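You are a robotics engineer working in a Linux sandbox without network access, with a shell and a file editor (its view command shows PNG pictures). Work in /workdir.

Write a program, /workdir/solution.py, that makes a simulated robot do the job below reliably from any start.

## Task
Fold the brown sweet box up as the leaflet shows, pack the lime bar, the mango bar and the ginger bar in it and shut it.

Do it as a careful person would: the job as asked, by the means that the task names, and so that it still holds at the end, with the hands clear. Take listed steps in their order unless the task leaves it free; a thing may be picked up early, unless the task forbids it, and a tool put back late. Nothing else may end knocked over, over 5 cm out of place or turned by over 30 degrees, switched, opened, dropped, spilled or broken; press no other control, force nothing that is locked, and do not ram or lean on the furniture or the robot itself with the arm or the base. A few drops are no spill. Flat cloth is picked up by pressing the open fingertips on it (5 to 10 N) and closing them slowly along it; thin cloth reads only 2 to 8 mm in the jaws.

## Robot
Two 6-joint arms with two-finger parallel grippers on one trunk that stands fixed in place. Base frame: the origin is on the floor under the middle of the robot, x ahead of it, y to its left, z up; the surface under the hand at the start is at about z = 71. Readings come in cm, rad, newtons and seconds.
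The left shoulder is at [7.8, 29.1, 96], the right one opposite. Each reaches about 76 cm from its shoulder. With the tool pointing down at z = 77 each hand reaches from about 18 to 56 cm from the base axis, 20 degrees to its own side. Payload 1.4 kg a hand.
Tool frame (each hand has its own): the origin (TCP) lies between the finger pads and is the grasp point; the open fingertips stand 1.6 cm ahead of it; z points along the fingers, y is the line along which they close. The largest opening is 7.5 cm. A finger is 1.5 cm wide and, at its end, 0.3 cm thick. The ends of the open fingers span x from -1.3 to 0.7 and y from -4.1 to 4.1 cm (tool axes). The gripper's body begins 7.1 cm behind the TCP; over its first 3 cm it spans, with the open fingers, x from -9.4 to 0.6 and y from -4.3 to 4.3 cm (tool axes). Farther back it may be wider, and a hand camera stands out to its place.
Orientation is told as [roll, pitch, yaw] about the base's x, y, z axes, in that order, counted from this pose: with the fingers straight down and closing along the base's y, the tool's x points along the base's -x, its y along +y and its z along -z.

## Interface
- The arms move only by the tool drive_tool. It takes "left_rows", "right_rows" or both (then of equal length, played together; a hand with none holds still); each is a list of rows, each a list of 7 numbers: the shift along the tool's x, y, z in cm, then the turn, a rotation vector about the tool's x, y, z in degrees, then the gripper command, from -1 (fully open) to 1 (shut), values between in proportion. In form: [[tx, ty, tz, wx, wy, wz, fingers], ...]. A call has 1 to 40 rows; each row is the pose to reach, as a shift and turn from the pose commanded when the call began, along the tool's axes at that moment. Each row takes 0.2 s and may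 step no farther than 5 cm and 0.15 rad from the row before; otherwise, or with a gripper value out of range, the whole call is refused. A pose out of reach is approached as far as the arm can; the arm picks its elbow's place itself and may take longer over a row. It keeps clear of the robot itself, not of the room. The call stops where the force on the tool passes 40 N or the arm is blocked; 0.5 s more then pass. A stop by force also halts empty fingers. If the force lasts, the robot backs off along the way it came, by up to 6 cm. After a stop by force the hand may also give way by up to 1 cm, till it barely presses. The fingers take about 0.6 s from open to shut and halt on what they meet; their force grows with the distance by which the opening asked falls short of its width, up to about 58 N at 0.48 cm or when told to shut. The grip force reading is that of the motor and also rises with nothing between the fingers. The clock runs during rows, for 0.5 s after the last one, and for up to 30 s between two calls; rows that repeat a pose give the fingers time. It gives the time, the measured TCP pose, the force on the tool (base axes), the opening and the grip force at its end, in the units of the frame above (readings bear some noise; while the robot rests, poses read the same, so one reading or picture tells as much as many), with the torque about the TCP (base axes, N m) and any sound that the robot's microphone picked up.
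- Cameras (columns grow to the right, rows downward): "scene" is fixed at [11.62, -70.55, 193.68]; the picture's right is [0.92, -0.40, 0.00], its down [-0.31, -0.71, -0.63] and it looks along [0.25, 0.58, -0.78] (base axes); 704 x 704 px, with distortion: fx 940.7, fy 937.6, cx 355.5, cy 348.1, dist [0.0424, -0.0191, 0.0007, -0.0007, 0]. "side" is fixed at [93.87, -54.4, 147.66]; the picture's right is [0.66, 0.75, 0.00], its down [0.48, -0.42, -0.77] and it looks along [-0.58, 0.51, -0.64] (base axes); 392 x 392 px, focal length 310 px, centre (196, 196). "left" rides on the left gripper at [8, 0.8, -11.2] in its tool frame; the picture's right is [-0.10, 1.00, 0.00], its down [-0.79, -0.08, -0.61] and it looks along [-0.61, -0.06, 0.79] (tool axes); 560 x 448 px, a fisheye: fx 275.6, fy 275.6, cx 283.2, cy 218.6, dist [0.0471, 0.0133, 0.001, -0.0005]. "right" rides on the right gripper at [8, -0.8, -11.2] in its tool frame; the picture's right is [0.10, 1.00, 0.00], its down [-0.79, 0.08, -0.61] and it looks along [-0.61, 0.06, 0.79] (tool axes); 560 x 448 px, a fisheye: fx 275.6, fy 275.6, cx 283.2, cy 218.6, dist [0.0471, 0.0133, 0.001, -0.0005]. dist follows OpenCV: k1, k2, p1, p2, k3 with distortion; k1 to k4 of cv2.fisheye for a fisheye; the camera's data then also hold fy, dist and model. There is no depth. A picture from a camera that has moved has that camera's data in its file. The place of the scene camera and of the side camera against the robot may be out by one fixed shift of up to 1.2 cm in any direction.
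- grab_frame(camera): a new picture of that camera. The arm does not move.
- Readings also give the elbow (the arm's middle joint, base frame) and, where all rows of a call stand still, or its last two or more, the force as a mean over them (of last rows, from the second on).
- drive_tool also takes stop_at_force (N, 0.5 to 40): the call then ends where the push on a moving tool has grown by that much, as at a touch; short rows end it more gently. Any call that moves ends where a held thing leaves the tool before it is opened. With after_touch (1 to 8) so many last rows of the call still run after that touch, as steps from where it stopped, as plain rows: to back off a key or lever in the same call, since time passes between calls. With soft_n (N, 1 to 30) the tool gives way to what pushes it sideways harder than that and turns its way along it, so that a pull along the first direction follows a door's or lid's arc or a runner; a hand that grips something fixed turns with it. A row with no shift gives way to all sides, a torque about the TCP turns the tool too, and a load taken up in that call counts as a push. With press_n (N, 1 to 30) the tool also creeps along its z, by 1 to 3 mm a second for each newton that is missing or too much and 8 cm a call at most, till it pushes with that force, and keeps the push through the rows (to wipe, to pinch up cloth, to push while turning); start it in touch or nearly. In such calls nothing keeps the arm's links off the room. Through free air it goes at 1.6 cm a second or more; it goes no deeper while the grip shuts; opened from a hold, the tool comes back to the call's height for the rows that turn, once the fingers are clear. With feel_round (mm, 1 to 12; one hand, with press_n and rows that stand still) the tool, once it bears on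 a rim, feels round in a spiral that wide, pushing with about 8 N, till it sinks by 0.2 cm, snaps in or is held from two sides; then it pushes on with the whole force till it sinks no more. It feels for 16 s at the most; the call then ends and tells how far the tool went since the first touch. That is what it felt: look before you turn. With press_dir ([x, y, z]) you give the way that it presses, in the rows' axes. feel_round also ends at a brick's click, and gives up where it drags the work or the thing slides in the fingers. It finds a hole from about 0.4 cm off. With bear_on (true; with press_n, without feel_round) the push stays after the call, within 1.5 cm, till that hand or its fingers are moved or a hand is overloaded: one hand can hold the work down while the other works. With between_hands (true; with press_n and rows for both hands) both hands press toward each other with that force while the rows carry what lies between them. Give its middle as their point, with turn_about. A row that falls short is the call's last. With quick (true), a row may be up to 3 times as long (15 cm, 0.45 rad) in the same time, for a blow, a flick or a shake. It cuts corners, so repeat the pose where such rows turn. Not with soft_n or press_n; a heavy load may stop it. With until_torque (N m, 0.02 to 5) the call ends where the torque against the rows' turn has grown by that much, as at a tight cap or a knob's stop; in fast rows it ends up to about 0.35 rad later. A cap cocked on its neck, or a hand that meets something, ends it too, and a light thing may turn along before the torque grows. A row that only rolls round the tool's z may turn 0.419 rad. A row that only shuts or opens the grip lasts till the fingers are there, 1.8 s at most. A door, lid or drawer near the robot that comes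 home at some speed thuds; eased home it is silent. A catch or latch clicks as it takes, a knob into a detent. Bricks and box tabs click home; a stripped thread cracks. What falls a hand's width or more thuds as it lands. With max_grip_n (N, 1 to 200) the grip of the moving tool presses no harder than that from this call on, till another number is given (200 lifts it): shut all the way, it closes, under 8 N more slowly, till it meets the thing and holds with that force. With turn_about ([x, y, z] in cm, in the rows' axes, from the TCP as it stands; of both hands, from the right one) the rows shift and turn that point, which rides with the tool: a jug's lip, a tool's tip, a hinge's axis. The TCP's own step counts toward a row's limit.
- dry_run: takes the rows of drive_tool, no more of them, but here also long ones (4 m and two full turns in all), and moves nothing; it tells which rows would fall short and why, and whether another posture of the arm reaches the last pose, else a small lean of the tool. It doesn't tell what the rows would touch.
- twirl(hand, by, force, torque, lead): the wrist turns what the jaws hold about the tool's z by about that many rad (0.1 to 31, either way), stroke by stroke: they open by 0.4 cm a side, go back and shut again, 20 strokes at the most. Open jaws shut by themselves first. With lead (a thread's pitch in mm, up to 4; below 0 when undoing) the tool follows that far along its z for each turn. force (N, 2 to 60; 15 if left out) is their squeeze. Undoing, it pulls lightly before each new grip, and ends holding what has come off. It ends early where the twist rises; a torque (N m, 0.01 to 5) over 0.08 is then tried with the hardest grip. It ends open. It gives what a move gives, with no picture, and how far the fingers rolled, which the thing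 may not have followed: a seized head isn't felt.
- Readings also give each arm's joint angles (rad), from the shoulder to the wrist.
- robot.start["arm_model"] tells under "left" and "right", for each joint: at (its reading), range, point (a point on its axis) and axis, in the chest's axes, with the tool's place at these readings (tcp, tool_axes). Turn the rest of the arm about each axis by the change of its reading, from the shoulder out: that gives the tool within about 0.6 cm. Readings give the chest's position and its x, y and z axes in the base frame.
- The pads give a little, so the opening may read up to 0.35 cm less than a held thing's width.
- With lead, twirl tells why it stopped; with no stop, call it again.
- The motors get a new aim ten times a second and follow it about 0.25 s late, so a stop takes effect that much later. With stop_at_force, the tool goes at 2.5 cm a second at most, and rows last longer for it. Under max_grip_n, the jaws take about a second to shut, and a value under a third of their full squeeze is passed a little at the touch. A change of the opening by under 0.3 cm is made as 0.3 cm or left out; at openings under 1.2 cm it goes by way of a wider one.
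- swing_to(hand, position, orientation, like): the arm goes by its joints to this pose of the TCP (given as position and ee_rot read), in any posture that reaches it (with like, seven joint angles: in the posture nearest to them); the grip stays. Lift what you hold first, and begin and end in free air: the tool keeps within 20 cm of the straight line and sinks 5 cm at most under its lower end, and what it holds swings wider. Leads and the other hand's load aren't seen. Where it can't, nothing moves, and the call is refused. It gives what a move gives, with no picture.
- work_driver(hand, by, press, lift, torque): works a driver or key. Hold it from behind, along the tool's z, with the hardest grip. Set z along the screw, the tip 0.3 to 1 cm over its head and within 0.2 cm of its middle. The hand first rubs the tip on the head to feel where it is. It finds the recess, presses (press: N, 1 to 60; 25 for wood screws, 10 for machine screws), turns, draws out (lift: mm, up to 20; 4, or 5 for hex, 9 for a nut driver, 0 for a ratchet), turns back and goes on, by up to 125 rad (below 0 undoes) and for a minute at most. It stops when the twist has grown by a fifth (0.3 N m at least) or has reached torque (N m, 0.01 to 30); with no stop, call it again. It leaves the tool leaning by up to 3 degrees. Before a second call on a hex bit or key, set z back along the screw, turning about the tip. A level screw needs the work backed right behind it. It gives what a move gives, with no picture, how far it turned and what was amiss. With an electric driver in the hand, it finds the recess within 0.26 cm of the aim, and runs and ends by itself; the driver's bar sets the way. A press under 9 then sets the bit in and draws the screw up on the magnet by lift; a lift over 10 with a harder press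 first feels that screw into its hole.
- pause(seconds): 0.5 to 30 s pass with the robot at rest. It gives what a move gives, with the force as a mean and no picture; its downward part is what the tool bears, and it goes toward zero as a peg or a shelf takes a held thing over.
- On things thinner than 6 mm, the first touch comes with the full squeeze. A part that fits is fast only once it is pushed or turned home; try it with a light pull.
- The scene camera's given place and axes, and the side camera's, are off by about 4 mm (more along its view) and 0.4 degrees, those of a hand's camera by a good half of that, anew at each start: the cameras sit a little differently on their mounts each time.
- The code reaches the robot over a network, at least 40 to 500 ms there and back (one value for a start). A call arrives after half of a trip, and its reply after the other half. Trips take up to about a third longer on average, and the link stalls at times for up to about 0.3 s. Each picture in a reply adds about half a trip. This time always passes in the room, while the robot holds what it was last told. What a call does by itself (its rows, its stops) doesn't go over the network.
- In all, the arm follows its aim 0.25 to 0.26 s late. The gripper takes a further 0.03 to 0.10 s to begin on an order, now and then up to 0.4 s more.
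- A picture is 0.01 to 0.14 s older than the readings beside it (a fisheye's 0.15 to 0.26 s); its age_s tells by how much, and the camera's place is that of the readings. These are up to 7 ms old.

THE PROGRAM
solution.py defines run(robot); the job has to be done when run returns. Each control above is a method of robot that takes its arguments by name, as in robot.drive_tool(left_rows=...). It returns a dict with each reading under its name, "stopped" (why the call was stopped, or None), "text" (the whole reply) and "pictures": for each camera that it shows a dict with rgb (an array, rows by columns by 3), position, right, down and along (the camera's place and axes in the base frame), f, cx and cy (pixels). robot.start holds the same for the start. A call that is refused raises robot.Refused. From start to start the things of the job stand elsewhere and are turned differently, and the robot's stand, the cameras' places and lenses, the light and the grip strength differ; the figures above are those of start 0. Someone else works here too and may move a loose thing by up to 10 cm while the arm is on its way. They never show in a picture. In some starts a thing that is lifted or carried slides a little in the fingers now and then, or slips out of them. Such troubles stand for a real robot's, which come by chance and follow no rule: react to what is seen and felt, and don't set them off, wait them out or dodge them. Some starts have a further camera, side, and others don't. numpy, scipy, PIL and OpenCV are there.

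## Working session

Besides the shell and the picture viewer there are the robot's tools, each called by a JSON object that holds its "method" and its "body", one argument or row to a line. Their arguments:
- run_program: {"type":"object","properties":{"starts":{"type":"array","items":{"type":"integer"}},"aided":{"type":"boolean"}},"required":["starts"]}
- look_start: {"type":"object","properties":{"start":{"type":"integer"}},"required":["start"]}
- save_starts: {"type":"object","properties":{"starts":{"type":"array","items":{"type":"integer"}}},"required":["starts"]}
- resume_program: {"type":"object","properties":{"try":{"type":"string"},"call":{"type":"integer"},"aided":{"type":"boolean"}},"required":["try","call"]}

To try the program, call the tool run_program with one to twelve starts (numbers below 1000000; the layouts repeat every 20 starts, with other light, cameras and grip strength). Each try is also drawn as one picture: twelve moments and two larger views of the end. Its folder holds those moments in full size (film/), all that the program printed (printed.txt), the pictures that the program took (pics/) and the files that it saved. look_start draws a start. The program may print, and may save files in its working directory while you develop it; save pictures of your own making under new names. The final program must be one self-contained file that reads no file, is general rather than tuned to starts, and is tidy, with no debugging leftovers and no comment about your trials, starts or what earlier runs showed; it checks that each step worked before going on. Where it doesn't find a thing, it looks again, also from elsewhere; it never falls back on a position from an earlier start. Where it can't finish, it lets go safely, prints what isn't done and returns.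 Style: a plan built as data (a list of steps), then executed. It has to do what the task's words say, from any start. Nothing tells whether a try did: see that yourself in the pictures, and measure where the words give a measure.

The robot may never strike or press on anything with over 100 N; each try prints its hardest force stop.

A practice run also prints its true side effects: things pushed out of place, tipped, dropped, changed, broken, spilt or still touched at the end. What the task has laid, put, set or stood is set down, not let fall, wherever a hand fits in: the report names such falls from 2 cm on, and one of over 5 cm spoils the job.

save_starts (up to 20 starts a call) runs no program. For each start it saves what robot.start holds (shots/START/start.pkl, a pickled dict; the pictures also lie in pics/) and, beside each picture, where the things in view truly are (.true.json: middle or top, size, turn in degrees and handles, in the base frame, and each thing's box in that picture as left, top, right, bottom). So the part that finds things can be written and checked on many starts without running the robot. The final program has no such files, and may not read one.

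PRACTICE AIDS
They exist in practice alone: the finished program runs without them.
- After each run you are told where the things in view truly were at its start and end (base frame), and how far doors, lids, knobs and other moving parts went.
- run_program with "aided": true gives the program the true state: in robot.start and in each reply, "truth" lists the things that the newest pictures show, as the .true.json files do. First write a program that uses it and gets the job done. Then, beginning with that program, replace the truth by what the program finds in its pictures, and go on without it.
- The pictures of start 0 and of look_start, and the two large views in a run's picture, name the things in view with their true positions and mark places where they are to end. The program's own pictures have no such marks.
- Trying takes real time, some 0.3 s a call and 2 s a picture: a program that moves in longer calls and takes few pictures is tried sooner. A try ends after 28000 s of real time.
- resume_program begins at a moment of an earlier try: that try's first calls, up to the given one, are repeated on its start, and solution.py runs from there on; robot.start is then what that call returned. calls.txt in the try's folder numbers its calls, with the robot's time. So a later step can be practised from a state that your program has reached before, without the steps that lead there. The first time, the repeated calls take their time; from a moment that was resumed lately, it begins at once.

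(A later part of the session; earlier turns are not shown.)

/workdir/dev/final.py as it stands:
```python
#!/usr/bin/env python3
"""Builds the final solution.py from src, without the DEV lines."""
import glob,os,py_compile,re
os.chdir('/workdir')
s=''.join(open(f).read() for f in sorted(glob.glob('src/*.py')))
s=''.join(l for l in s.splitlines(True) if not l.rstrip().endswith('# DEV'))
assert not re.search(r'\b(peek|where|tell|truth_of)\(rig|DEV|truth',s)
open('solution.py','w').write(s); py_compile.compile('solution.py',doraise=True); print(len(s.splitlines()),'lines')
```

```bash
cd /workdir; python3 dev/sum.py 074 | cut -c1-330; cat dev/st.sh; cat dev/tr.py
```

```text
074_start1 find 9 W1, side 701 W1 S1, side2 60, iw 140, far 190 W1 S1, far2 60, surv 13, lbe 36, rbe 25, lfe 84, rfe 25, up 69, lift 32, raise 25, nudge 63, roll 136, rwing 163, lwing 236, flap 152, liftlid 47, back 31, lime 45, mango 38, ginger 40, shut 128, >done t=2552 real s 3209
      [side] the left side does not stay folded
074_start5 find 8 W1, side 236 S1, side2 59, iw 107, far 212, far2 39, surv 13, lbe 41 S1, rbe 45, lfe 56, rfe 26, up 152, lift 30, raise 45, nudge 65, roll 142, rwing 155, lwing 183, flap 253 N5, liftlid 46 W1, back 31, lime 48 W1 N2, mango 39 W1 N1, ginger 38 N1, >shut t=2071 W21 N23 real s 3333
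      [up] the right hand cannot reach [42.  6. 74.]
      [flap] the box does not stay where it is seen
      [shut] the box does not stay where it is seen
      [shut] the box does not stay where it is seen
      [shut] the lid does not stay shut
      [shut] GAVE UP at shut
074_start7 find 9 W1, side 226 S1, side2 60, iw 140, far 183, far2 40, surv 15, lbe 40, rbe 24, lfe 54, rfe 27, up 71, lift 38 W1, raise 26, nudge 65, roll 272 S1, rwing 247 W2 S1, lwing 254, flap 157, liftlid 49, back 31, lime 48 N1 R1, mango 71 N1, ginger 42, >shut t=2192 W8 N23 real s 3620
      [shut] the box is not to be seen
      [shut] the box is not to be seen
      [shut] the lid does not stay shut
      [shut] GAVE UP at shut
074_start8 find 10 W1, side 342 S3, side2 68, iw 121, far 187, far2 46, surv 17, lbe 40, rbe 27, lfe 91 R2, rfe 28, up 81, lift 36 W1, raise 54, nudge 71, roll 156 S1, rwing 206, lwing 197, flap 160, liftlid 53, back 35, lime 59 N1, mango 48 N1, ginger 47 N1, shut 134, >done t=2316 real s 2994
074_start10 find 9 W1, side 223 S1, side2 61, iw 108, far 215, far2 40, surv 14 W1, lbe 60 S1, rbe 25, lfe 55, rfe 24, up 70, lift 36, raise 55, nudge 62, roll 138, rwing 209, lwing 216, flap 176, liftlid 70, back 31, lime 55, mango 42, ginger 44, >shut t=2038 W8 N17 real s 3090
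      [shut] the box is not to be seen
      [shut] the box does not stay where it is seen
      [shut] the box is not to be seen
      [shut] GAVE UP at shut
074_start12 find 10 W1, side 225, side2 66, iw 119, far 223 W1 N1, far2 46, surv 15, lbe 39, rbe 52, lfe 90, rfe 29, >up t=914 real s 1766
      [up] the inner wall does not stay folded
      [up] the inner wall does not stay folded
      [up] the inner wall does not stay folded
      [up] GAVE UP at up
074_start13 find 9 W1, side 351 W1 S2, side2 70, iw 126, far 221, far2 57 W1 S1, surv 37, lbe 52 S2, rbe 26, lfe 60, rfe 28, up 90, lift 37, raise 53, nudge 75, roll 158, rwing 195, lwing 244, flap 170, liftlid 52, back 34, lime 60 W2 N2 R1, mango 51 W1 N1, >ginger t=2259 W6 N14 real s 3254
      [ginger] the ginger bar is not in the box
      [ginger] the ginger bar is not to be seen
      [ginger] the ginger bar is not to be seen
      [ginger] GAVE UP at ginger
074_start14 find 11 W1, side 276, side2 69, iw 120, far 316 S2, far2 44, surv 17, lbe 41, rbe 56, lfe 58, rfe 28, >up t=1036 real s 1869
      [up] the inner wall does not stay folded
      [up] the inner wall does not stay folded
      [up] the inner wall does not stay folded
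      [up] GAVE UP at up
074_start15 find 10 W1, side 290 S1, side2 62, iw 111, far 167 W1, far2 42, surv 13, lbe 36, rbe 25, lfe 60, rfe 26, up 70, lift 31, raise 66, nudge 63 W1, roll 265 S1 R27, rwing 229, lwing 210, flap 185, liftlid 47, back 33, lime 48 W1, mango 74 W2 N3, ginger 42 N1, >shut t=2206 W4 N16 real s 3387
      [shut] the box is not to be seen
      [shut] the box does not stay where it is seen
      [shut] the box does not stay where it is seen
      [shut] GAVE UP at shut
074_start16 find 7 W1, side 183 W1, side2 61, iw 140, far 156, far2 41, surv 15, lbe 65, rbe 24, lfe 54, rfe 24, up 69, lift 32, raise 25, nudge 62, roll 150 R5, rwing 304 S1, lwing 200, flap 142, liftlid 47, back 30, lime 50 W2 N2 R1, mango 41 N1, ginger 59 N4, >shut t=1983 W9 N12 S2 R1 real s 3292
      [shut] the lid does not stay shut
      [shut] the lid does not stay shut
      [shut] the lid does not stay shut
      [shut] GAVE UP at shut
074_start17 find 9 W1, side 318 S3, side2 65, iw 83, far 233, far2 42, surv 14, lbe 48 S2, rbe 50, lfe 60, rfe 26, up 73, lift 34, raise 26, nudge 64, roll 148, rwing 331, lwing 234, flap 187, liftlid 51, back 32, lime 56 W1 N2, mango 45 N2, ginger 153 N6, >shut t=2385 W3 N21 real s 3551
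      [shut] the box is not to be seen
      [shut] the box is not to be seen
      [shut] the box does not stay where it is seen
      [shut] GAVE UP at shut
074_start18 find 7 W1, side 234 S1, side2 62, iw 74, far 163, far2 41, surv 15, lbe 36, >rbe t=634 real s 1263
      [rbe] the right back ear does not stay folded
      [rbe] the right back ear does not stay folded
      [rbe] the right back ear does not stay folded
      [rbe] GAVE UP at rbe
#!/bin/bash
# st.sh RUNDIR [from step] [to step] : compact stroke log
python3 - "$@" <<'EOP'
import sys,re
L=open(f'/workdir/runs/{sys.argv[1]}/out.txt').read().splitlines()
a=sys.argv[2] if len(sys.argv)>2 else None; b=sys.argv[3] if len(sys.argv)>3 else None; on=a is None; o=''
for l in L:
    if l.startswith('=='):
        n=l.split()[1]
        if n==a: on=True
        elif on and a and (b is None or n==b): break
        if on: o+='\n'+l+'\n'
        continue
    if not on: continue
    l=l.strip()
    m=re.match(r'#(\d+) ([\d.-]+) tilt ([\d.-]+) in ([\d.-]+) gap ([\d.]+) G ([\d.]+) a (\S+)',l)
    if m: o+=f' [{float(m[2]):.3g} t{float(m[3]):.0f} i{float(m[4]):.1f} g{float(m[5]):.1f} G{float(m[6]):.0f} a{m[7].split(".")[0]}]'; continue
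    m=re.match(r'touch (\S+) (\S+)',l)
    if m: o+=f' T{float(m[1]):.1f}/{float(m[2]):.1f}'; continue
    m=re.match(r'#(\d+) ([lr]) (.*?)([\d.]+)/(\d+) box (\S+ \S+ \S+)( err\([^)]*\))?(.*)',l)
    if m:
        if m[3] or m[8]: o+=f' #{m[1]}{m[2]} {m[3]}({m[6]}){m[8]}\n'
        else: o+=f' {m[2]}.'
        continue
    l=re.sub(r' z \[[^]]*\]| dq \[[^]]*\]|\'|stopped in |the ','',l); l=re.sub(r'\s+',' ',l).replace('[ ','[')
    l=re.sub(r'row \d+ \((\w)\w+ hand\): held thing left tool',r'\1-left',l).replace('force on tool passed its limit at 40 N (readings are from after stop)','40N')
    o+=' '+l[:110]+('\n' if 'true' in l else '')
print(o)
EOP
#!/usr/bin/env python3
"""tr.py RUNDIR a b [panels] : per call truth of creases and readings"""
import sys,pickle,numpy as np
d=pickle.load(open(f'/workdir/runs/{sys.argv[1]}/dev.pkl','rb')); a,b=int(sys.argv[2]),int(sys.argv[3])
want=(sys.argv[4] if len(sys.argv)>4 else 'fw,wt,iw').split(',')
def short(n): return ''.join(w[0] for w in n.split()) if ' ' in n else n
for n,name,k,r in d['log']:
    if not a<=n<=b: continue
    T={short(t['name'].replace('brown sweet box','').strip()):t for t in r.get('truth') or []}
    h=[x[0] for x in k if x.endswith('_rows')]
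    s=' '.join(f"{p} {T[p].get('now')}" for p in want if p in T)
    bx=T.get(''); 
    if 'left_position' not in r: print(n,name,s); continue
    print(n,name[:5],*h,s,'| L',np.round(r['left_position'],1),np.round(r['left_wrist_force']).astype(int),'R',np.round(r['right_position'],1),np.round(r['right_wrist_force']).astype(int),'gap',r['right_finger_gap'],'G',r['right_gripper_force'],(r.get('stopped') or '')[:40],r.get('heard',''), bx and (np.round(bx['centre'],1).tolist(),bx['yaw']))
```

```bash
cd /workdir && for s in 8 1 10 15; do echo "#### $s"; awk '/^== shut/{f=1} f' runs/074_start$s/out.txt | cut -c1-200 | head -48; done
```

```text
#### 8
== shut @1002 t=2181.6
  #1006 r 0.74/220 box 41.7 10.5 -15 err(-0.5 -0.3 0.0 -1 t0) iw 102/98
  #1010 l 0.67/87 box 41.7 10.4 -15 err(-0.5 -0.4 -0.0 -1 t0) iw 102/98
      force [ 0.49 -0.59 -2.58] miss [0.17 0.16 0.09]    #1014 true {'iw': 97.7, 'bw': 90.5, 'lid': 59.6, 'lbe': 90.0, 'rbe': 90.0}
  #1017 r 0.54/106 box 41.5 10.1 -15 err(-0.6 -0.3 -0.0 -1 t0) lbe 84/90 rbe 86/90 iw 102/98 bw 89/90 lid 61/60
      force [-0.06  0.78 -0.56] miss [-0.01  0.13  0.14]    #1019 true {'lbe': 90.0, 'iw': 97.7, 'rbe': 90.0}
      force [ 0.64 -0.81 -0.63] miss [ 0.2  -0.01  0.13]    #1022 true {'lbe': 90.0, 'iw': 97.7, 'rbe': 90.0}
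      force [-0.14  1.67 -1.17] miss [-0.02 -0.01  0.09]    #1023 true {'lf': 74.9, 'lbe': 89.6, 'iw': 97.7}
      force [ 0.73 -1.53 -0.42] miss [0.13 0.09 0.05]    #1024 true {'lf': 75.2, 'lbe': 89.7, 'iw': 97.7}
      force [-0.1   2.65 -1.44] miss [ 0.03 -0.13 -0.04]    #1025 true {'lf': 86.3, 'lbe': 89.6, 'iw': 97.7}
      force [ 0.77 -2.17 -0.21] miss [0.12 0.11 0.04]    #1026 true {'lf': 86.4, 'lbe': 89.6, 'iw': 97.7}
      force [ 0.02  1.59 -0.55] miss [ 0.07 -0.11 -0.07]    #1029 true {'lf': 96.6, 'lbe': 89.6, 'iw': 97.7}
      force [ 0.85 -2.78 -0.16] miss [ 0.12  0.16 -0.02]    #1030 true {'lf': 96.6, 'lbe': 89.6, 'iw': 97.7}
      force [-0.28  2.81 -0.81] miss [-0.15 -0.14 -0.03]    #1032 true {'lf': 106.9, 'lbe': 89.6, 'iw': 97.7}
      force [ 0.97 -2.87 -0.2 ] miss [ 0.12  0.15 -0.03]    #1033 true {'lf': 106.9, 'lbe': 89.6, 'iw': 97.7}
      force [ 0.02  2.55 -0.38] miss [ 0.21 -0.08 -0.03]    #1034 true {'lf': 106.1, 'lbe': 89.6, 'iw': 97.7}
      force [ 1.71 -2.96 -2.13] miss [-0.02  0.12 -0.15]    #1036 true {'lf': 106.6, 'lbe': 89.7, 'iw': 97.7}
      force [ 0.2   2.95 -0.6 ] miss [ 0.06 -0.07 -0.21]    #1037 true {'lf': 106.6, 'lbe': 89.7, 'iw': 97.7}
      force [-0.07 -1.24 -1.72] miss [-0.25  0.07 -0.08]    #1041 true {'lf': 106.2, 'lbe': 89.6, 'iw': 97.7}
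      force [ 0.1   3.01 -0.47] miss [-0.11 -0.08 -0.14]    #1042 true {'lf': 106.1, 'iw': 97.7, 'lbe': 89.6}
      force [-1.27 -1.05 -1.53] miss [-0.04 -0.06  0.03]    #1046 true {'lf': 101.5, 'lbe': 89.3, 'iw': 97.7, 'lid': 72.8}
      force [-0.01  3.   -0.25] miss [-0.1  -0.07 -0.12]    #1047 true {'lf': 102.1, 'iw': 97.7, 'lbe': 89.3, 'lid': 73.0}
      force [-0.77 -1.7  -2.79] miss [-0.01 -0.1  -0.19]    #1048 true {'lf': 101.8, 'iw': 97.7, 'lbe': 89.3, 'lid': 73.9}
      force [ 0.1  -2.68 -0.59] miss [ 0.31 -0.23  0.4 ]    #1052 true {'lf': 91.5, 'lbe': 89.3, 'iw': 97.7, 'lid': 85.2}
  #1058 r 0.72/119 box 41.5 10.3 -14 err(-0.5 -0.4 -0.0 -1 t0) lbe 84/89 iw 102/98 lid 86/86 lf 94~5/91
  #1062 r 0.64/115 box 41.4 10.3 -14 err(-0.6 -0.4 -0.0 -1 t0) iw 102/98 lf 94~5/91
    pressed r tip [-0.32 -4.92  4.5 ] z [-0.01  0.69 -0.72] dq [-0.  -0.1  0.6  0.8  0.4 -0.1] gap 0.0
    #1063 true {'lf': 85.3, 'lid': 94.4}
  #1069 r 0.72/134 box 41.5 10.3 -14 err(-0.5 -0.4 -0.0 -1 t0) iw 102/98 lid 94~4/95 lf 87/85
  #1071 r 0.67/148 box 41.5 10.3 -14 err(-0.5 -0.4 -0.0 -1 t0) iw 102/98 lid 91/95 llw 89/93
== done @1073 t=2316.0
#### 1
== shut @1310 t=2423.9
  #1314 r 0.80/214 box 42.9 10.5 -14 err(-1.6 -0.4 0.1 -0 t0)
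  #1318 l 0.74/91 box 42.9 10.5 -14 err(-1.6 -0.4 0.1 -0 t0)
      force [ 0.01 -0.89 -2.85] miss [-0.    0.08  0.04]    #1322 true {'bw': 90.5, 'lid': 60.6, 'lbe': 90.0, 'rbe': 90.0}
  #1325 r 0.59/94 box 42.7 10.3 -14 err(-1.8 -0.4 0.1 -0 t0) lbe 84/90 rbe 86/90 bw 89/90 lid 62/61
      force [-0.36  0.02 -0.38] miss [-0.22 -0.07 -0.01]    #1327 true {'lbe': 90.0, 'rbe': 90.0}
      force [-0.51 -0.94 -1.86] miss [-0.05  0.01  0.18]    #1328 true {'lbe': 90.0, 'rbe': 90.0}
      force [-0.82 -0.41  0.21] miss [-0.01 -0.02  0.18]    #1330 true {'lf': 65.3, 'lbe': 89.9, 'rbe': 89.9}
      force [-0.3  -0.62  0.51] miss [0.34 0.11 0.1 ]    #1334 true {'lf': 65.0, 'lbe': 90.0, 'rbe': 90.0}
      force [-0.68  1.72 -0.86] miss [ 0.04 -0.03 -0.15]    #1335 true {'lf': 72.8, 'lbe': 89.8, 'rbe': 89.8}
      force [ 0.12 -1.04  0.8 ] miss [-0.17  0.06  0.01]    #1338 true {'lf': 75.0, 'lbe': 89.5}
      force [-0.17  1.92 -1.06] miss [ 0.03 -0.36 -0.26]    #1342 true {'lf': 91.8, 'lbe': 89.4}
      force [-0.37 -2.15  0.81] miss [-0.21  0.02 -0.02]    #1343 true {'lf': 91.6, 'lbe': 89.4}
      force [-0.56  2.23 -1.05] miss [ 0.03 -0.02  0.04]    #1346 true {'lf': 98.0, 'lbe': 89.4}
      force [-1.03 -2.17  0.57] miss [-0.15  0.05 -0.11]    #1348 true {'lf': 97.9, 'lbe': 89.3}
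      force [-0.34  2.26 -0.89] miss [ 0.14 -0.07 -0.09]    #1349 true {'lf': 99.4, 'lbe': 89.3}
      force [-0.95 -2.24 -1.26] miss [-0.11  0.06 -0.03]    #1352 true {'lf': 98.5, 'lid': 67.0, 'lbe': 89.3}
      force [-0.25  2.32 -0.32] miss [ 0.08 -0.03  0.06]    #1353 true {'lf': 99.7, 'lid': 67.1, 'lbe': 89.3}
      force [-0.84 -2.32 -1.9 ] miss [-0.09  0.01 -0.17]    #1354 true {'lf': 99.3, 'lid': 68.4, 'lbe': 89.3}
      force [-0.18  2.34 -0.7 ] miss [-0.07 -0.12 -0.16]    #1356 true {'lf': 101.0, 'lid': 68.5, 'lbe': 89.3}
      force [-0.75 -2.39 -2.26] miss [-0.05 -0.04 -0.07]    #1357 true {'lf': 97.9, 'lbe': 89.2, 'lid': 73.9}
      force [ 0.02  2.61 -0.83] miss [ 0.08 -0.06 -0.16]    #1358 true {'lf': 97.5, 'lbe': 89.2, 'lid': 74.7}
      force [-0.7  -2.46 -2.46] miss [-0.03 -0.06 -0.02]    #1359 true {'lf': 96.1, 'lbe': 89.2, 'lid': 77.6}
      force [-0.48 -2.25 -4.04] miss [ 0.1  -0.16  0.12]    #1360 true {'lf': 92.0, 'lbe': 89.3, 'lid': 82.3}
  #1366 r 0.70/116 box 43.1 10.5 -13 err(-1.2 -0.2 0.1 -0 t0) lbe 84/89 rbe 86/89 bw 84/86 lid 86/82 lf 94~5/92
  #1370 r 0.68/141 box 43.0 10.4 -13 err(-1.3 -0.3 0.0 -0 t0)
    pressed r tip [-0.01 -4.59  4.51] z [ 0.    0.7  -0.72] dq [ 0.   0.4 -0.   0.3  0.6  0.2] gap 0.0
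    #1371 true {'lf': 85.9, 'lid': 93.8}
  #1377 r 0.81/128 box 42.8 10.4 -13 err(-1.5 -0.3 0.1 -0 t0) bw 87 lid 88/95 lf 87/85 llw 91/97
  #1380 r 0.73/121 box 42.8 10.5 -13 err(-1.5 -0.2 0.0 -0 t0) lid 87/95 llw 91/97
    pressed r tip [-0.3  -5.06  4.33] z [-0.01  0.68 -0.73] dq [-0.1  0.1  0.1  2.   0.7 -0.1] gap 0.0
    #1381 true {'lid': 95.3, 'llw': 96.6}
  #1387 r 0.74/148 box 42.6 10.5 -14 err(-1.7 -0.3 0.0 -1 t0) lid 89/95 llw 88/97
== done @1389 t=2552.0
#### 10
== shut @1062 t=2037.7
  #1066 r 0.69/215 box 41.5 11.2 -14 err(0.2 -0.1 -0.1 0 t0) iw 102/97
  #1070 l 0.68/90 box 41.5 11.1 -14 err(0.2 -0.2 -0.1 0 t0) iw 102/97
      force [ 0.05  0.11 -2.47] miss [ 0.08  0.19 -0.07]    #1074 true {'iw': 97.4, 'bw': 90.5, 'lid': 57.6, 'lbe': 90.0}
  #1077 r NOT SEEN 0.49/104 box 41.5 11.1 -14 err(0.4 0.3 -0.1 0 t0) lbe 85/90 iw 102/97 bw 89/90 lid 63~6/58
      force [-0.03  2.19 -1.66] miss [-0.    0.08  0.08]    #1080 true {'lf': 75.0, 'lbe': 89.6, 'iw': 97.4}
      force [-0.02 -0.17 -1.92] miss [0.1  0.01 0.14]    #1081 true {'lf': 75.0, 'lbe': 89.6, 'iw': 97.4}
      force [-0.41  1.27  0.83] miss [0.01 0.04 0.27]    #1085 true {'lf': 81.7, 'lbe': 89.4, 'iw': 97.4}
      force [-0.2  -0.93 -1.06] miss [ 0.09 -0.05  0.21]    #1086 true {'lf': 81.7, 'lbe': 89.4, 'iw': 97.4}
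      force [ 0.03  3.06 -1.29] miss [ 0.03 -0.18 -0.08]    #1090 true {'lf': 89.8, 'lbe': 89.2, 'iw': 97.4}
      force [-0.39 -1.36 -0.26] miss [0.13 0.09 0.15]    #1091 true {'lf': 89.1, 'lbe': 89.2, 'iw': 97.4}
      force [-0.08  2.62 -1.28] miss [ 0.04 -0.14  0.03]    #1094 true {'lf': 96.2, 'bw': 83.8, 'lid': 68.2, 'lbe': 89.0, 'iw': 97.4}
      force [-0.5  -1.39  0.23] miss [0.15 0.22 0.03]    #1096 true {'lf': 96.2, 'bw': 83.7, 'lid': 67.8, 'lbe': 89.0, 'iw': 97.4}
      force [ 0.03  3.52 -1.42] miss [ 0.09 -0.17 -0.11]    #1098 true {'lf': 105.7, 'bw': 83.6, 'lid': 67.7, 'lbe': 89.0, 'iw': 97.4}
      force [-0.46 -1.66  0.14] miss [0.14 0.22 0.01]    #1099 true {'lf': 105.7, 'bw': 83.6, 'lid': 67.7, 'lbe': 89.0, 'iw': 97.4}
      force [ 0.27  2.82 -0.7 ] miss [ 0.16 -0.14  0.01]    #1100 true {'lf': 105.9, 'bw': 83.6, 'lid': 67.7, 'lbe': 89.0, 'iw': 97.4}
      force [ 0.57 -0.91 -1.56] miss [0.12 0.16 0.11]    #1104 true {'lf': 106.2, 'bw': 84.2, 'lid': 70.1, 'lbe': 89.1, 'iw': 97.4}
      force [ 0.46  2.91 -0.7 ] miss [ 0.1  -0.08 -0.14]    #1105 true {'lf': 104.8, 'bw': 84.2, 'lid': 70.1, 'lbe': 89.1, 'iw': 97.4}
      force [ 0.76 -0.78 -2.02] miss [ 0.08  0.12 -0.  ]    #1107 true {'lf': 104.7, 'bw': 84.5, 'lbe': 89.1, 'lid': 71.4, 'iw': 97.4}
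      force [ 0.46  3.01 -0.57] miss [-0.02 -0.04 -0.08]    #1108 true {'lf': 104.3, 'bw': 84.5, 'iw': 97.4, 'lbe': 89.1, 'lid': 71.4}
      force [ 0.95 -0.72 -2.58] miss [ 0.04  0.13 -0.14]    #1109 true {'lf': 104.2, 'bw': 84.7, 'iw': 97.4, 'lbe': 89.1, 'lid': 72.5}
      force [ 0.33  2.94 -0.28] miss [-0.1  -0.05 -0.06]    #1110 true {'lf': 102.6, 'bw': 84.7, 'iw': 97.4, 'lbe': 89.1, 'lid': 72.5}
      force [ 1.77 -3.2  -5.66] miss [ 0.    0.15 -0.26]    #1114 true {'lf': 102.2, 'bw': 84.8, 'iw': 97.4, 'lbe': 89.1, 'lid': 72.7}
      force [ 1.74 -4.66 -8.53] miss [-0.09  0.2  -0.54]    #1118 true {'lf': 100.9, 'bw': 84.9, 'iw': 97.4, 'lbe': 89.1, 'lid': 73.4}
  #1124 r 0.65/89 box 41.4 10.5 -13 err(0.2 -0.3 -0.1 1 t0) iw 102/97 bw 85~3/63 lid 82~6/52 lf 94~5/53
  #1126 r 0.64/89 box 41.4 10.5 -13 err(0.2 -0.3 -0.1 1 t0) iw 102/97 bw 85~3/63 lid 82~40/52 lf 94~5/53
  #1130 r 0.55/99 box 41.4 10.5 -13 err(0.2 -0.3 -0.1 1 t0) iw 102/97 lid 82~6/45 lf 94~5/53
    pressed r tip [-0.24 -5.15  4.28] z [-0.    0.69 -0.73] dq [-0.2  0.   0.7  1.1  0.6 -0.6] gap 0.0
    #1131 true {'iw': 97.4, 'bw': 50.8}
  #1137 r 0.70/106 box 41.4 10.5 -13 err(0.2 -0.3 -0.1 1 t0) iw 102/97 lid 92~5 lf 87/53
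  #1139 r 0.65/180 box 41.4 10.5 -14 err(0.2 -0.3 -0.1 0 t0) iw 102/97 lid -23 lf 86/53
  #1143 r NOT SEEN 0.50/167 box 41.4 10.5 -14 err(0.2 -0.3 -0.1 0 t0) iw 102/97
  #1146 r NOT SEEN 0.44/153 box 41.4 10.5 -14 err(0.2 -0.3 -0.1 0 t0) iw 102/97 lid -23/45 lf 86/53
  #1149 r NOT SEEN 0.45/136 box 41.4 10.5 -14 err(0.2 -0.3 -0.1 0 t0) iw 102/97 lid -23/45 lf 86/53
  #1152 r NOT SEEN 0.49/154 box 41.4 10.5 -14 err(0.2 -0.3 -0.1 0 t0) iw 102/97 lid -23/45 lf 86/53
  #1155 r NOT SEEN 0.46/139 box 41.4 10.5 -14 err(0.2 -0.3 -0.1 0 t0) iw 102/97 lid -23/45 lf 86/53
shut the box: the box is not to be seen
  #1159 l 0.51/163 box 41.3 10.8 -13 err(0.1 -0.0 -0.1 1 t0) iw 102/97 bw 93/51 lid -22/45 lf 84~2/53
  #1164 r 0.58/193 box 41.3 10.7 -13 err(0.1 -0.1 -0.1 1 t0) iw 102/97
  #1168 l NOT SEEN WIDE 0.43/130 box 41.3 10.7 -13 err(0.1 -0.1 -0.1 1 t0) iw 102/97 lid -21/45 lf 81/53
  #1171 l WIDE 0.63/148 box 41.3 10.5 -13 err(0.1 -0.3 -0.1 1 t0) iw 102/97 lid -20/45 lf 82/53
  #1174 l NOT SEEN 0.38/129 box 41.3 10.5 -13 err(0.1 -0.3 -0.1 1 t0) iw 102/97 lid -20/45 lf 82/53
  #1177 l WIDE 0.62/152 box 41.3 10.5 -13 err(0.1 -0.3 -0.2 1 t0) iw 102/97 lid -20/45 lf 82/53
  #1180 l NOT SEEN 0.38/131 box 41.3 10.5 -13 err(0.1 -0.3 -0.2 1 t0) iw 102/97 lid -20/45 lf 82/53 rlw 96/92
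  #1183 l NOT SEEN WIDE 0.60/149 box 41.3 10.5 -13 err(0.1 -0.3 -0.2 1 t0) iw 102/97 lid -20/45 lf 82/53
  #1186 l 0.61/164 box 41.3 10.6 -13 err(0.1 -0.2 -0.2 1 t0) iw 102/97 lf 82/53
  #1189 l NOT SEEN 0.39/127 box 41.3 10.6 -13 err(0.1 -0.2 -0.2 1 t0) iw 102/97 lid -20/45 lf 82/53 rlw 96/92
  #1192 l WIDE 0.64/147 box 41.3 10.4 -13 err(0.1 -0.4 -0.2 1 t0) iw 102/97 lid -20/45 lf 82/53
#### 15
== shut @1144 t=2206.5
   #1145  head pan, tilt=[0.115, 1.031]
   #1146  head pan, tilt=[0.115, 1.031]
   #1147  head pan, tilt=[0.115, 1.031]
  #1148 r 0.55/183 box 41.5 11.4 -14 err(-1.1 -0.2 -0.0 1 t0)
   #1149  head pan, tilt=[0.115, 1.031]
   #1150  head pan, tilt=[0.115, 1.031]
   #1151  head pan, tilt=[0.115, 1.031]
  #1152 l 0.62/100 box 41.5 11.4 -14 err(-1.1 -0.2 -0.0 1 t0)
   #1153  head pan, tilt=[0.115, 1.031]
   #1154  head pan, tilt=[0.115, 1.031]
   #1155  head pan, tilt=[0.115, 1.031]
   #1156  head pan, tilt=[0.115, 1.031]
      force [ 0.82 -1.93 -3.75] miss [ 0.23 -0.03 -1.38]    #1156 true {'lid': 46.9, 'bw': 90.5, 'lbe': 90.0, 'rbe': 90.0}
   #1157  head pan, tilt=[0.115, 1.031]
   #1158  head pan, tilt=[0.115, 1.031]
  #1159 r 0.66/109 box 41.5 11.3 -15 err(-1.1 -0.3 0.0 0 t0) lbe 84/90 rbe 82/90 bw 89/90 lid 49/47
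   #1160  head pan, tilt=[0.115, 1.031]
   #1161  head pan, tilt=[0.115, 1.031]
      force [-0.18  0.41 -0.82] miss [-0.13  0.02 -0.01]    #1161 true {'lf': 65.2, 'lbe': 90.0, 'rbe': 90.0}
   #1162  head pan, tilt=[0.115, 1.031]
   #1163  head pan, tilt=[0.115, 1.031]
   #1164  head pan, tilt=[0.115, 1.031]
   #1165  head pan, tilt=[0.115, 1.031]
      force [ 0.84 -0.97 -1.47] miss [0.07 0.02 0.02]    #1165 true {'lbe': 90.0, 'rbe': 90.0}
   #1166  head pan, tilt=[0.115, 1.031]
   #1167  head pan, tilt=[0.115, 1.031]
   #1168  head pan, tilt=[0.115, 1.031]
      force [-0.6   0.14 -0.23] miss [-0.04 -0.    0.22]    #1168 true {'lf': 74.3, 'lbe': 89.6, 'rbe': 89.6}
   #1169  head pan, tilt=[0.115, 1.031]
   #1170  head pan, tilt=[0.115, 1.031]
      force [ 0.73 -0.94 -1.47] miss [ 0.03  0.14 -0.09]    #1170 true {'lf': 74.3, 'lbe': 89.6, 'rbe': 89.6}
   #1171  head pan, tilt=[0.115, 1.031]
   #1172  head pan, tilt=[0.115, 1.031]
   #1173  head pan, tilt=[0.115, 1.031]
      force [-0.57 -0.22 -0.91] miss [-0.02 -0.13 -0.05]    #1173 true {'lf': 82.8, 'lbe': 89.5, 'rbe': 89.5}
   #1174  head pan, tilt=[0.115, 1.031]
   #1175  head pan, tilt=[0.115, 1.031]
      force [ 1.34 -1.65 -2.57] miss [ 0.09  0.08 -0.11]    #1175 true {'lf': 82.7, 'lbe': 89.5, 'rbe': 89.5}
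   #1176  head pan, tilt=[0.115, 1.031]
   #1177  head pan, tilt=[0.115, 1.031]
   #1178  head pan, tilt=[0.115, 1.031]
      force [-0.36  1.29 -2.22] miss [ 0.   -0.06 -0.11]    #1178 true {'lf': 90.3, 'lbe': 89.4, 'rbe': 89.4}
   #1179  head pan, tilt=[0.115, 1.031]
      force [ 1.47 -2.4  -2.76] miss [ 0.09  0.18 -0.08]    #1179 true {'lf': 90.3, 'lbe': 89.4, 'rbe': 89.4}
   #1180  head pan, tilt=[0.115, 1.031]
   #1181  head pan, tilt=[0.115, 1.031]
   #1182  head pan, tilt=[0.115, 1.031]
```

```bash
cd /workdir && cat dev/ov.py dev/pics.py; cat src/d_fit.py
```

```text
"""ov.py RUN n,n,.. overlay of the local fit"""
exec(open('/workdir/dev/lib.py').read())
d=load_run(sys.argv[1]); ims=[]
for n in map(int,sys.argv[2].split(',')):
    _,h,blob,T=[l for l in d['looks'] if l[0]==n][0]; w=unp(blob); v=w.view(h,load_pic(d['pic'][n]))
    seen,H,noise=w.linear(h,w.x); f=Fit(v,*seen,H@w.P@H.T+4*noise).solve()
    ims.append(draw(f,1.5,f'{n} {f.share:.2f} {f.seen:.0f}'))
    print(n,{k:(round(a),{t['name'].replace('brown sweet box','').strip():t.get('now') for t in T}.get(k)) for k,a in zip(BLANK.names,f.state()[2])})
sheet(ims,2)
"""pics.py RUN n,n,n [crop x0,y0,x1,y1] [cols] [scale] [fit]"""
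exec(open('/workdir/dev/lib.py').read())
d=load_run(sys.argv[1] if sys.argv[1]!='-' else None); o=dict(a.split('=') for a in sys.argv[3:]); ims=[]; s=float(o.get('s',1)); c=[int(v) for v in o.get('c','0,0,560,448').split(',')]
for n in map(int,sys.argv[2].split(',')):
    p=load_pic(d['pic'][n]); L=[l for l in d['looks'] if l[0]==n]
    if L and o.get('fit'):
        w=unp(L[0][2]); v=w.view(L[0][1],p); f,_=w.fit(L[0][1],v); im=draw(f,s); im[cv2.resize(v.free,im.shape[1::-1])<0.5,2]=110; print(n,round(f.share,2),round(f.seen),f.state()[2].round())
    else: im=cv2.resize(p['rgb'],None,fx=s,fy=s,interpolation=cv2.INTER_CUBIC)
    if p['rgb'].shape[0]!=448: im=cv2.resize(im,(int(560*s),int(448*s)))
    im=im[int(c[1]*s):int(c[3]*s),int(c[0]*s):int(c[2]*s)].copy(); cv2.putText(im,str(n),(4,18),0,0.6,(255,255,0),2); ims.append(im)
sheet(ims,int(o.get('n',min(3,len(ims)))))


# ---------------------------------------------------------------- fitting the box to a picture

class View:
    """A picture of a hand camera. Points are given in the camera's axes."""

    def __init__(self, picture, covers=()):
        self.picture = picture
        self.rgb = cv2.GaussianBlur(picture['rgb'].astype(np.float32), (0, 0), 0.7)
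        red, green, blue = cv2.split(cv2.GaussianBlur(self.rgb, (0, 0), 0.8) + 3)
        warm, yellow = np.log(red / green), np.log(green / blue)
        card = (warm > 0.02) & (warm < 0.42) & (yellow > 0.17) & (yellow > 0.95 * warm)
        level = np.percentile(red[card], 70) if card.sum() > 2000 else 150
        blocked = (red < 0.42 * level) & (yellow + warm < 0.4) | (red < 0.2 * level)
        self.card = (card & (red > 0.2 * level)).astype(np.float32)
        self.open = np.ones_like(red)
        for points in covers:
            ahead = points[unit(points)[:, 2] > 0.15]
            if len(ahead) > 2:
                cv2.fillConvexPoly(self.open, cv2.convexHull(self.project(ahead).astype(np.int32)), 0)
        self.free = self.open * ~blocked
        self.tan, self.hue = ((self.rgb[..., 1] - k * self.rgb[..., 2]).clip(0) + 0.07 * level for k in (0.55, 0.88))
        self.chroma = ((green + 3) ** 2 / (red + 3) / (blue + 3)) ** 1.2

    def project(self, points):
        p, k = self.picture, self.picture['dist']
        radius = np.hypot(points[..., 0], points[..., 1]) + 1e-9
        angle = np.arctan2(radius, points[..., 2]).clip(0, 1.45)
        a2 = angle * angle
        scale = angle * (1 + a2 * (k[0] + a2 * (k[1] + a2 * (k[2] + a2 * k[3])))) / radius
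        return points[..., :2] * scale[..., None] * (p['f'], p.get('fy', p['f'])) + (p['cx'], p['cy'])

    def rays(self, pixels):
        p, k = self.picture, self.picture['dist']
        flat = (pixels - (p['cx'], p['cy'])) / (p['f'], p.get('fy', p['f']))
        angles = np.linspace(0, 1.45, 100)
        angle = np.interp(np.linalg.norm(flat, axis=1), angles * np.polyval([*k[3::-1], 1], angles ** 2), angles)
        return np.column_stack([unit(flat) * np.sin(angle)[:, None], np.cos(angle)])

    @staticmethod
    def read(image, pixels):
        flat = pixels.reshape(len(pixels), -1, 2).astype(np.float32)
        return cv2.remap(image, flat, None, cv2.INTER_LINEAR).reshape(pixels.shape[:-1])


class Edges:
    """The edges of the box that a view should show.

    Faces that look up are bright and upright ones mostly dark, which tells the sense of most steps across them.
    """

    def __init__(self, view, R0, t0, angles, panels=None):
        B = BLANK
        R, t = B.fold(R0, t0, angles)
        side = -np.sign(np.einsum('ki,ki->k', R[:, :, 2], t))
        faces = R[:, :, 2] * side[:, None]
        light = (faces @ R0[:, 2]).clip(0, 1)
        pick = np.arange(len(B.owner)) if panels is None else np.flatnonzero(panels[B.owner])
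        owner, crease, parent = B.owner[pick], B.crease[pick], B.parent[B.owner[pick]]
        middle = np.einsum('nij,nj->ni', R[owner], B.points[pick]) + t[owner]
        out, face = np.einsum('nij,nj->ni', R[owner], B.normals[pick]), faces[owner]
        along = cross(out, face)
        aside = unit(cross(middle, along))
        aside *= np.sign((aside * (out - 0.05 * face)).sum(1))[:, None]
        face_seen, cut_seen = (aside * out).sum(1), -(aside * face).sum(1) * ~crease
        fold = crease & (side[parent] == side[owner])
        corner = (face + faces[parent]) / (1 + (face * faces[parent]).sum(1)).clip(0.5)[:, None]
        near = middle + HALF_CARD * np.where(fold[:, None], corner, np.where(crease[:, None], aside, face))
        far = np.where(crease[:, None], near, middle - HALF_CARD * face)
        ahead, met = (part.reshape(3, -1) for part in B.depth(
            R, t, np.vstack([near - 0.1 * aside, near + 0.4 * aside, far + 0.15 * aside]), np.tile(owner, 3)))
        own, rim, behind = light[owner], 0.75 * (out @ R0[:, 2]).clip(0, 1), np.where(np.isinf(ahead), 0.2, light[met])
        cut, alone = cut_seen > 0.25, np.isinf(ahead[1]) & (np.isinf(ahead[2]) | ~crease)
        first = (ahead[0] < 0.3) & (face_seen > 0.08) & ((ahead[1] < 0.3) | fold & (met[1] == parent))
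        first &= cut | alone | (np.abs(own - behind[1]) > 0.45) & np.isfinite(ahead[1]) & (fold | (ahead[0] < 0))
        second = (cut_seen > 0.4) & (ahead[2] < -0.3) & (np.isfinite(ahead[2]) | (own < 0.45))
        points = np.vstack([near, far])
        pixels = view.project(points)
        shown = np.r_[first, second] & (np.abs(pixels - (280, 224)) < (274, 218)).all(1) & (unit(points)[:, 2] > 0.5)
        keep, step = np.flatnonzero(shown) % len(pick), np.r_[own - np.where(cut, rim, behind[1]), rim - behind[2]][shown]
        self.outline = np.r_[alone & ((own >= 0.45) | (cut_seen <= 0.4)), np.isinf(ahead[2])][shown]
        self.sure = self.outline | np.r_[~cut, np.zeros(len(pick), bool)][shown]
        self.signed, self.edge = np.abs(step) > 0.25, np.r_[B.edge[pick], 200 + B.edge[pick]][shown]
        self.points, self.pixels, self.owner = points[shown], pixels[shown], owner[keep]
        self.aside = aside[keep] * np.where(self.outline | (step > -0.25), 1, -1)[:, None]
        self.signed &= ~self.outline | (step > 0)
        self.along = (view.project(self.points + 0.02 * along[keep]) - self.pixels) / 0.02
        self.normal = unit(self.along[:, ::-1] * (1, -1))
        scale = ((view.project(self.points + 0.02 * self.aside) - self.pixels) * self.normal).sum(1) / 0.02
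        self.normal *= np.sign(scale)[:, None]
        self.scale = np.abs(scale)
        self.weight = np.minimum(1, np.linalg.norm(self.along, axis=1) / 8)
        self.view, self.R, self.t = view, R, t

    def jacobian(self):
        """Pixels across each edge for a shift and a turn of the box, in its axes, and for each crease."""
        B, R, t = BLANK, self.R, self.t
        force = self.aside * self.scale[:, None]
        axes = np.einsum('kij,kj->ki', R, B.axis)[1:]
        pivots = (np.einsum('kij,kj->ki', R, B.pivot) + t)[1:]
        moment = cross(self.points, force)
        creases = (moment @ axes.T - force @ cross(axes, pivots).T) * B.below[1:, self.owner].T
        return np.hstack([force @ R[0], cross(self.points - t[0], force) @ R[0], creases])

    def search(self, image, reach, count=4):
        """The strongest steps across each edge: their offsets and strengths, and whether the edge is in sight."""
        view, offsets = self.view, np.arange(-2 * reach - 6, 2 * reach + 11) / 2
        line = self.pixels[:, None] + offsets[:, None] * self.normal[:, None]
        tan = sum(view.read(image, line + k * self.along[:, None]) for k in (-0.2, -0.1, 0, 0.1, 0.2))
        card, free = view.read(view.card, line), view.read(view.free, line)
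        inner, outer = tan[:, 3:-11], tan[:, 7:-7]
        rise = np.where(self.signed[:, None] | (image is not view.tan), inner - outer, np.abs(inner - outer))
        step = rise / (inner + outer + 1e-3)
        before, here, after = rise[:, :-2], rise[:, 1:-1], rise[:, 2:]
        strength = ((step[:, 1:-1] - 0.025) / 0.09).clip(0, 1.3) * (here >= before) * (here > after)
        strength *= card[:, 1:-15] * np.maximum(free[:, 15:-1], free[:, 12:-4])
        place = offsets[6:-10] + 0.25 * (before - after) / np.minimum(before - 2 * here + after, -1e-6)
        best = np.argsort(-strength * (1 - 0.3 * np.abs(offsets[6:-10]) / reach), 1)[:, :count]
        middle = 2 * reach + 6
        in_sight = free[:, middle - 5] * np.maximum(free[:, middle + 9], free[:, middle + 6]) > 0.5
        strength = np.take_along_axis(strength, best, 1)
        return np.take_along_axis(place, best, 1) * (strength > 0), strength, in_sight

    def support(self, width=1.3):
        """How well the picture bears out each edge, from 0 to 1, and whether it is in sight."""
        if len(self.pixels) == 0:
            return np.zeros(0), np.zeros(0, bool)
        support = 0
        for image in (self.view.tan, self.view.hue, self.view.chroma):
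            place, strength, in_sight = self.search(image, 4, 2)
            support = np.maximum(support, (strength.clip(0, 1) * np.exp(-0.5 * (place / width) ** 2)).max(1))
        return support, in_sight

    def score(self, width=1.3):
        if len(self.pixels) == 0:
            return 0.0
        support, in_sight = self.support(width)
        card_beyond = self.view.read(self.view.card, self.pixels + 5 * self.normal)
        merit = np.where(self.outline, support - 0.35 - 0.5 * card_beyond, 0.6 * (support - 0.25))
        return float((self.weight * in_sight * merit).sum())


class Fit:
    """The box in a view. Its unknowns are a shift, a turn and the creases' angles, counted from a first guess."""

    def __init__(self, view, R0, t0, angles, spread):
        self.view, self.R0, self.t0, self.angles0 = view, R0, t0, angles
        self.spread, self.prior = spread, np.linalg.inv(spread)
        self.x = np.zeros(len(spread))
        self.information = np.zeros_like(spread)

    def state(self, x=None):
        x = self.x if x is None else x
        return self.R0 @ exp_rot(x[3:6]), self.t0 + self.R0 @ x[:3], self.angles0 + np.r_[0, np.degrees(x[6:])]

    def edges(self, x=None, panels=None):
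        return Edges(self.view, *self.state(x), panels)

    def refine(self, spread, panels=None, tries=1):
        """Pulls the edges onto the steps that lie within the given spread, from several beginnings."""
        edges = self.edges(panels=panels)
        if len(edges.pixels) < 10:
            return
        J = edges.jacobian()
        wide = np.sqrt(np.einsum('ni,ij,nj->n', J, spread, J))
        reach = int(np.clip(2.5 * np.percentile(wide, 85), 4, 40))
        by_light, by_colour = edges.search(self.view.tan, reach), edges.search(self.view.chroma, reach, 2)
        place = np.hstack([by_light[0], by_colour[0]])
        strength = np.hstack([by_light[1], 0.5 * by_colour[1] * edges.outline[:, None]])
        share = edges.weight / (1 + np.bincount(edges.edge)[edges.edge] / 5)
        noise = 0.25 + 0.015 * edges.scale
        d = np.random.default_rng(0).standard_normal((tries, len(spread))) @ np.linalg.cholesky(spread).T
        d[0] = 0
        first = np.clip(np.median(wide) / (2 if tries > 1 else 1), 1.5, 7)
        for width in np.r_[np.geomspace(first, 1.0, 7), 0.8]:
            miss = place - (d @ J.T)[..., None]
            liking = strength * np.exp(-0.5 * (miss / width) ** 2)
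            miss = np.take_along_axis(miss, liking.argmax(2)[..., None], 2)[..., 0]
            liking = liking.max(2).clip(0, 1)
            w = liking * share / (noise ** 2 + (width - 0.8) ** 2)
            information = (J.T * w[:, None]) @ J
            pull = (w * miss) @ J - (self.x + d) @ self.prior
            d += np.linalg.solve(information + self.prior, pull[..., None])[..., 0]
        cost = np.einsum('mi,ij,mj->m', self.x + d, self.prior, self.x + d)
        best = np.argmax(liking @ edges.weight - 0.5 * cost)
        self.x, self.information = self.x + d[best], information[best]

    def left_over(self):
        return np.linalg.inv(self.information + self.prior)

    def swing(self, panel):
        """Tries all likely angles of one crease. Tells whether one of them stands out."""
        k = 5 + panel
        sigma, angles = np.sqrt(self.spread[k, k]), np.radians(np.arange(-21, 180, 1.5) - self.angles0[panel])
        angles, expected = angles[np.abs(angles) < 4 * sigma], self.edges(panels=BLANK.below[panel])
        if expected.weight @ expected.support()[1] < 3:
            return False
        merits = np.array([self.edges(np.r_[self.x[:k], angle, self.x[k + 1:]], BLANK.below[panel]).score(1.8)
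                           for angle in angles]) - 0.4 * (angles / sigma) ** 2
        best = np.argmax(merits)
        clear = merits[best] > merits[np.abs(angles - angles[best]) > 0.14].max(initial=0) + 1.5
        self.x[k] = angles[best] if clear else 0
        return clear

    def places(self):
        """The likeliest places of the box on the table, far round the first guess."""
        edges = self.edges()
        R, t, angles = self.state()
        flat_R, flat_t = BLANK.fold(np.eye(3), np.zeros(3), angles)
        pick = np.flatnonzero(~BLANK.crease | (angles[BLANK.owner] > 30))[::3]
        owner = BLANK.owner[pick]
        points = np.einsum('nij,nj->ni', flat_R[owner], BLANK.points[pick]) + flat_t[owner]
        along = np.einsum('nij,nj->ni', flat_R[owner], cross(EZ, BLANK.normals[pick]))
        shifts = np.array([(x, y, 0) for x in np.arange(-14, 14.1) for y in np.arange(-14, 14.1)])
        tan, found = cv2.GaussianBlur(self.view.tan * (0.7 + 0.3 * self.view.card), (0, 0), 1.5), []
        for yaw in np.arange(-44, 45, 4.0):
            Q = R @ turn(EZ, yaw)
            aside = unit(cross(points @ Q.T + t, along @ Q.T))
            aside *= np.sign((aside * (np.einsum('nij,nj->ni', flat_R[owner], BLANK.normals[pick]) @ Q.T)).sum(1))[:, None]
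            outline = np.isinf(BLANK.depth(Q @ flat_R, flat_t @ Q.T + t, points @ Q.T + t + 0.8 * aside, -1)[0])
            where = (points @ Q.T)[outline] + (t + shifts @ R.T)[:, None]
            inner, outer = (self.view.project(where + k * aside[outline]) for k in (-0.8, 0.8))
            a, b = self.view.read(tan, inner), self.view.read(tan, outer)
            step = np.tanh(8 * (a - b) / (a + b + 1e-3))
            in_sight = self.view.read(self.view.free, inner) * self.view.read(self.view.free, outer)
            score = (in_sight * (np.minimum(step, self.view.read(self.view.card, inner)) - 0.3)).sum(1)
            found += [(score[i], np.r_[shifts[i], 0, 0, np.radians(yaw)]) for i in np.argsort(-score)[:3]]
        best = []
        for _, x in sorted(found, key=lambda item: -item[0]):
            if len(best) < 4 and all(np.abs((x - y) * (1, 1, 1, 1, 1, 16)).max() > 1.5 for y in best):
                best.append(x)
        return best

    def solve(self):
        """Fits the panels that are well known first, then finds the others. Gives the share of the outline seen."""
        loose = [i for i in range(1, len(BLANK.names)) if self.spread[5 + i, 5 + i] > np.radians(4) ** 2]
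        firm = ~BLANK.below[loose].any(0)
        self.refine(self.spread, firm, tries=40)
        if loose:
            self.refine(4 * self.left_over(), firm)
        found = {panel: self.swing(panel) for panel in loose + (loose if len(loose) > 1 else [])}
        known = ~BLANK.below[[panel for panel in loose if not found[panel]]].any(0)
        near = self.left_over() * 4
        near = np.linalg.inv(np.linalg.inv(near) + np.diag([0] * 6 + [np.radians(2.5) ** -2] * (len(near) - 6)))
        self.refine(near, known, tries=12)
        self.refine(self.left_over(), known)
        edges = self.edges(panels=known)
        support, in_sight = edges.support()
        weight = edges.weight * in_sight * np.where(edges.outline, 1, edges.sure * (0.25 + 0.5 * support))
        self.seen, self.share = weight.sum(), (weight * support).sum() / (weight.sum() + 5)
        self.merit = (weight * (support - 0.4)).sum()
        return self
```

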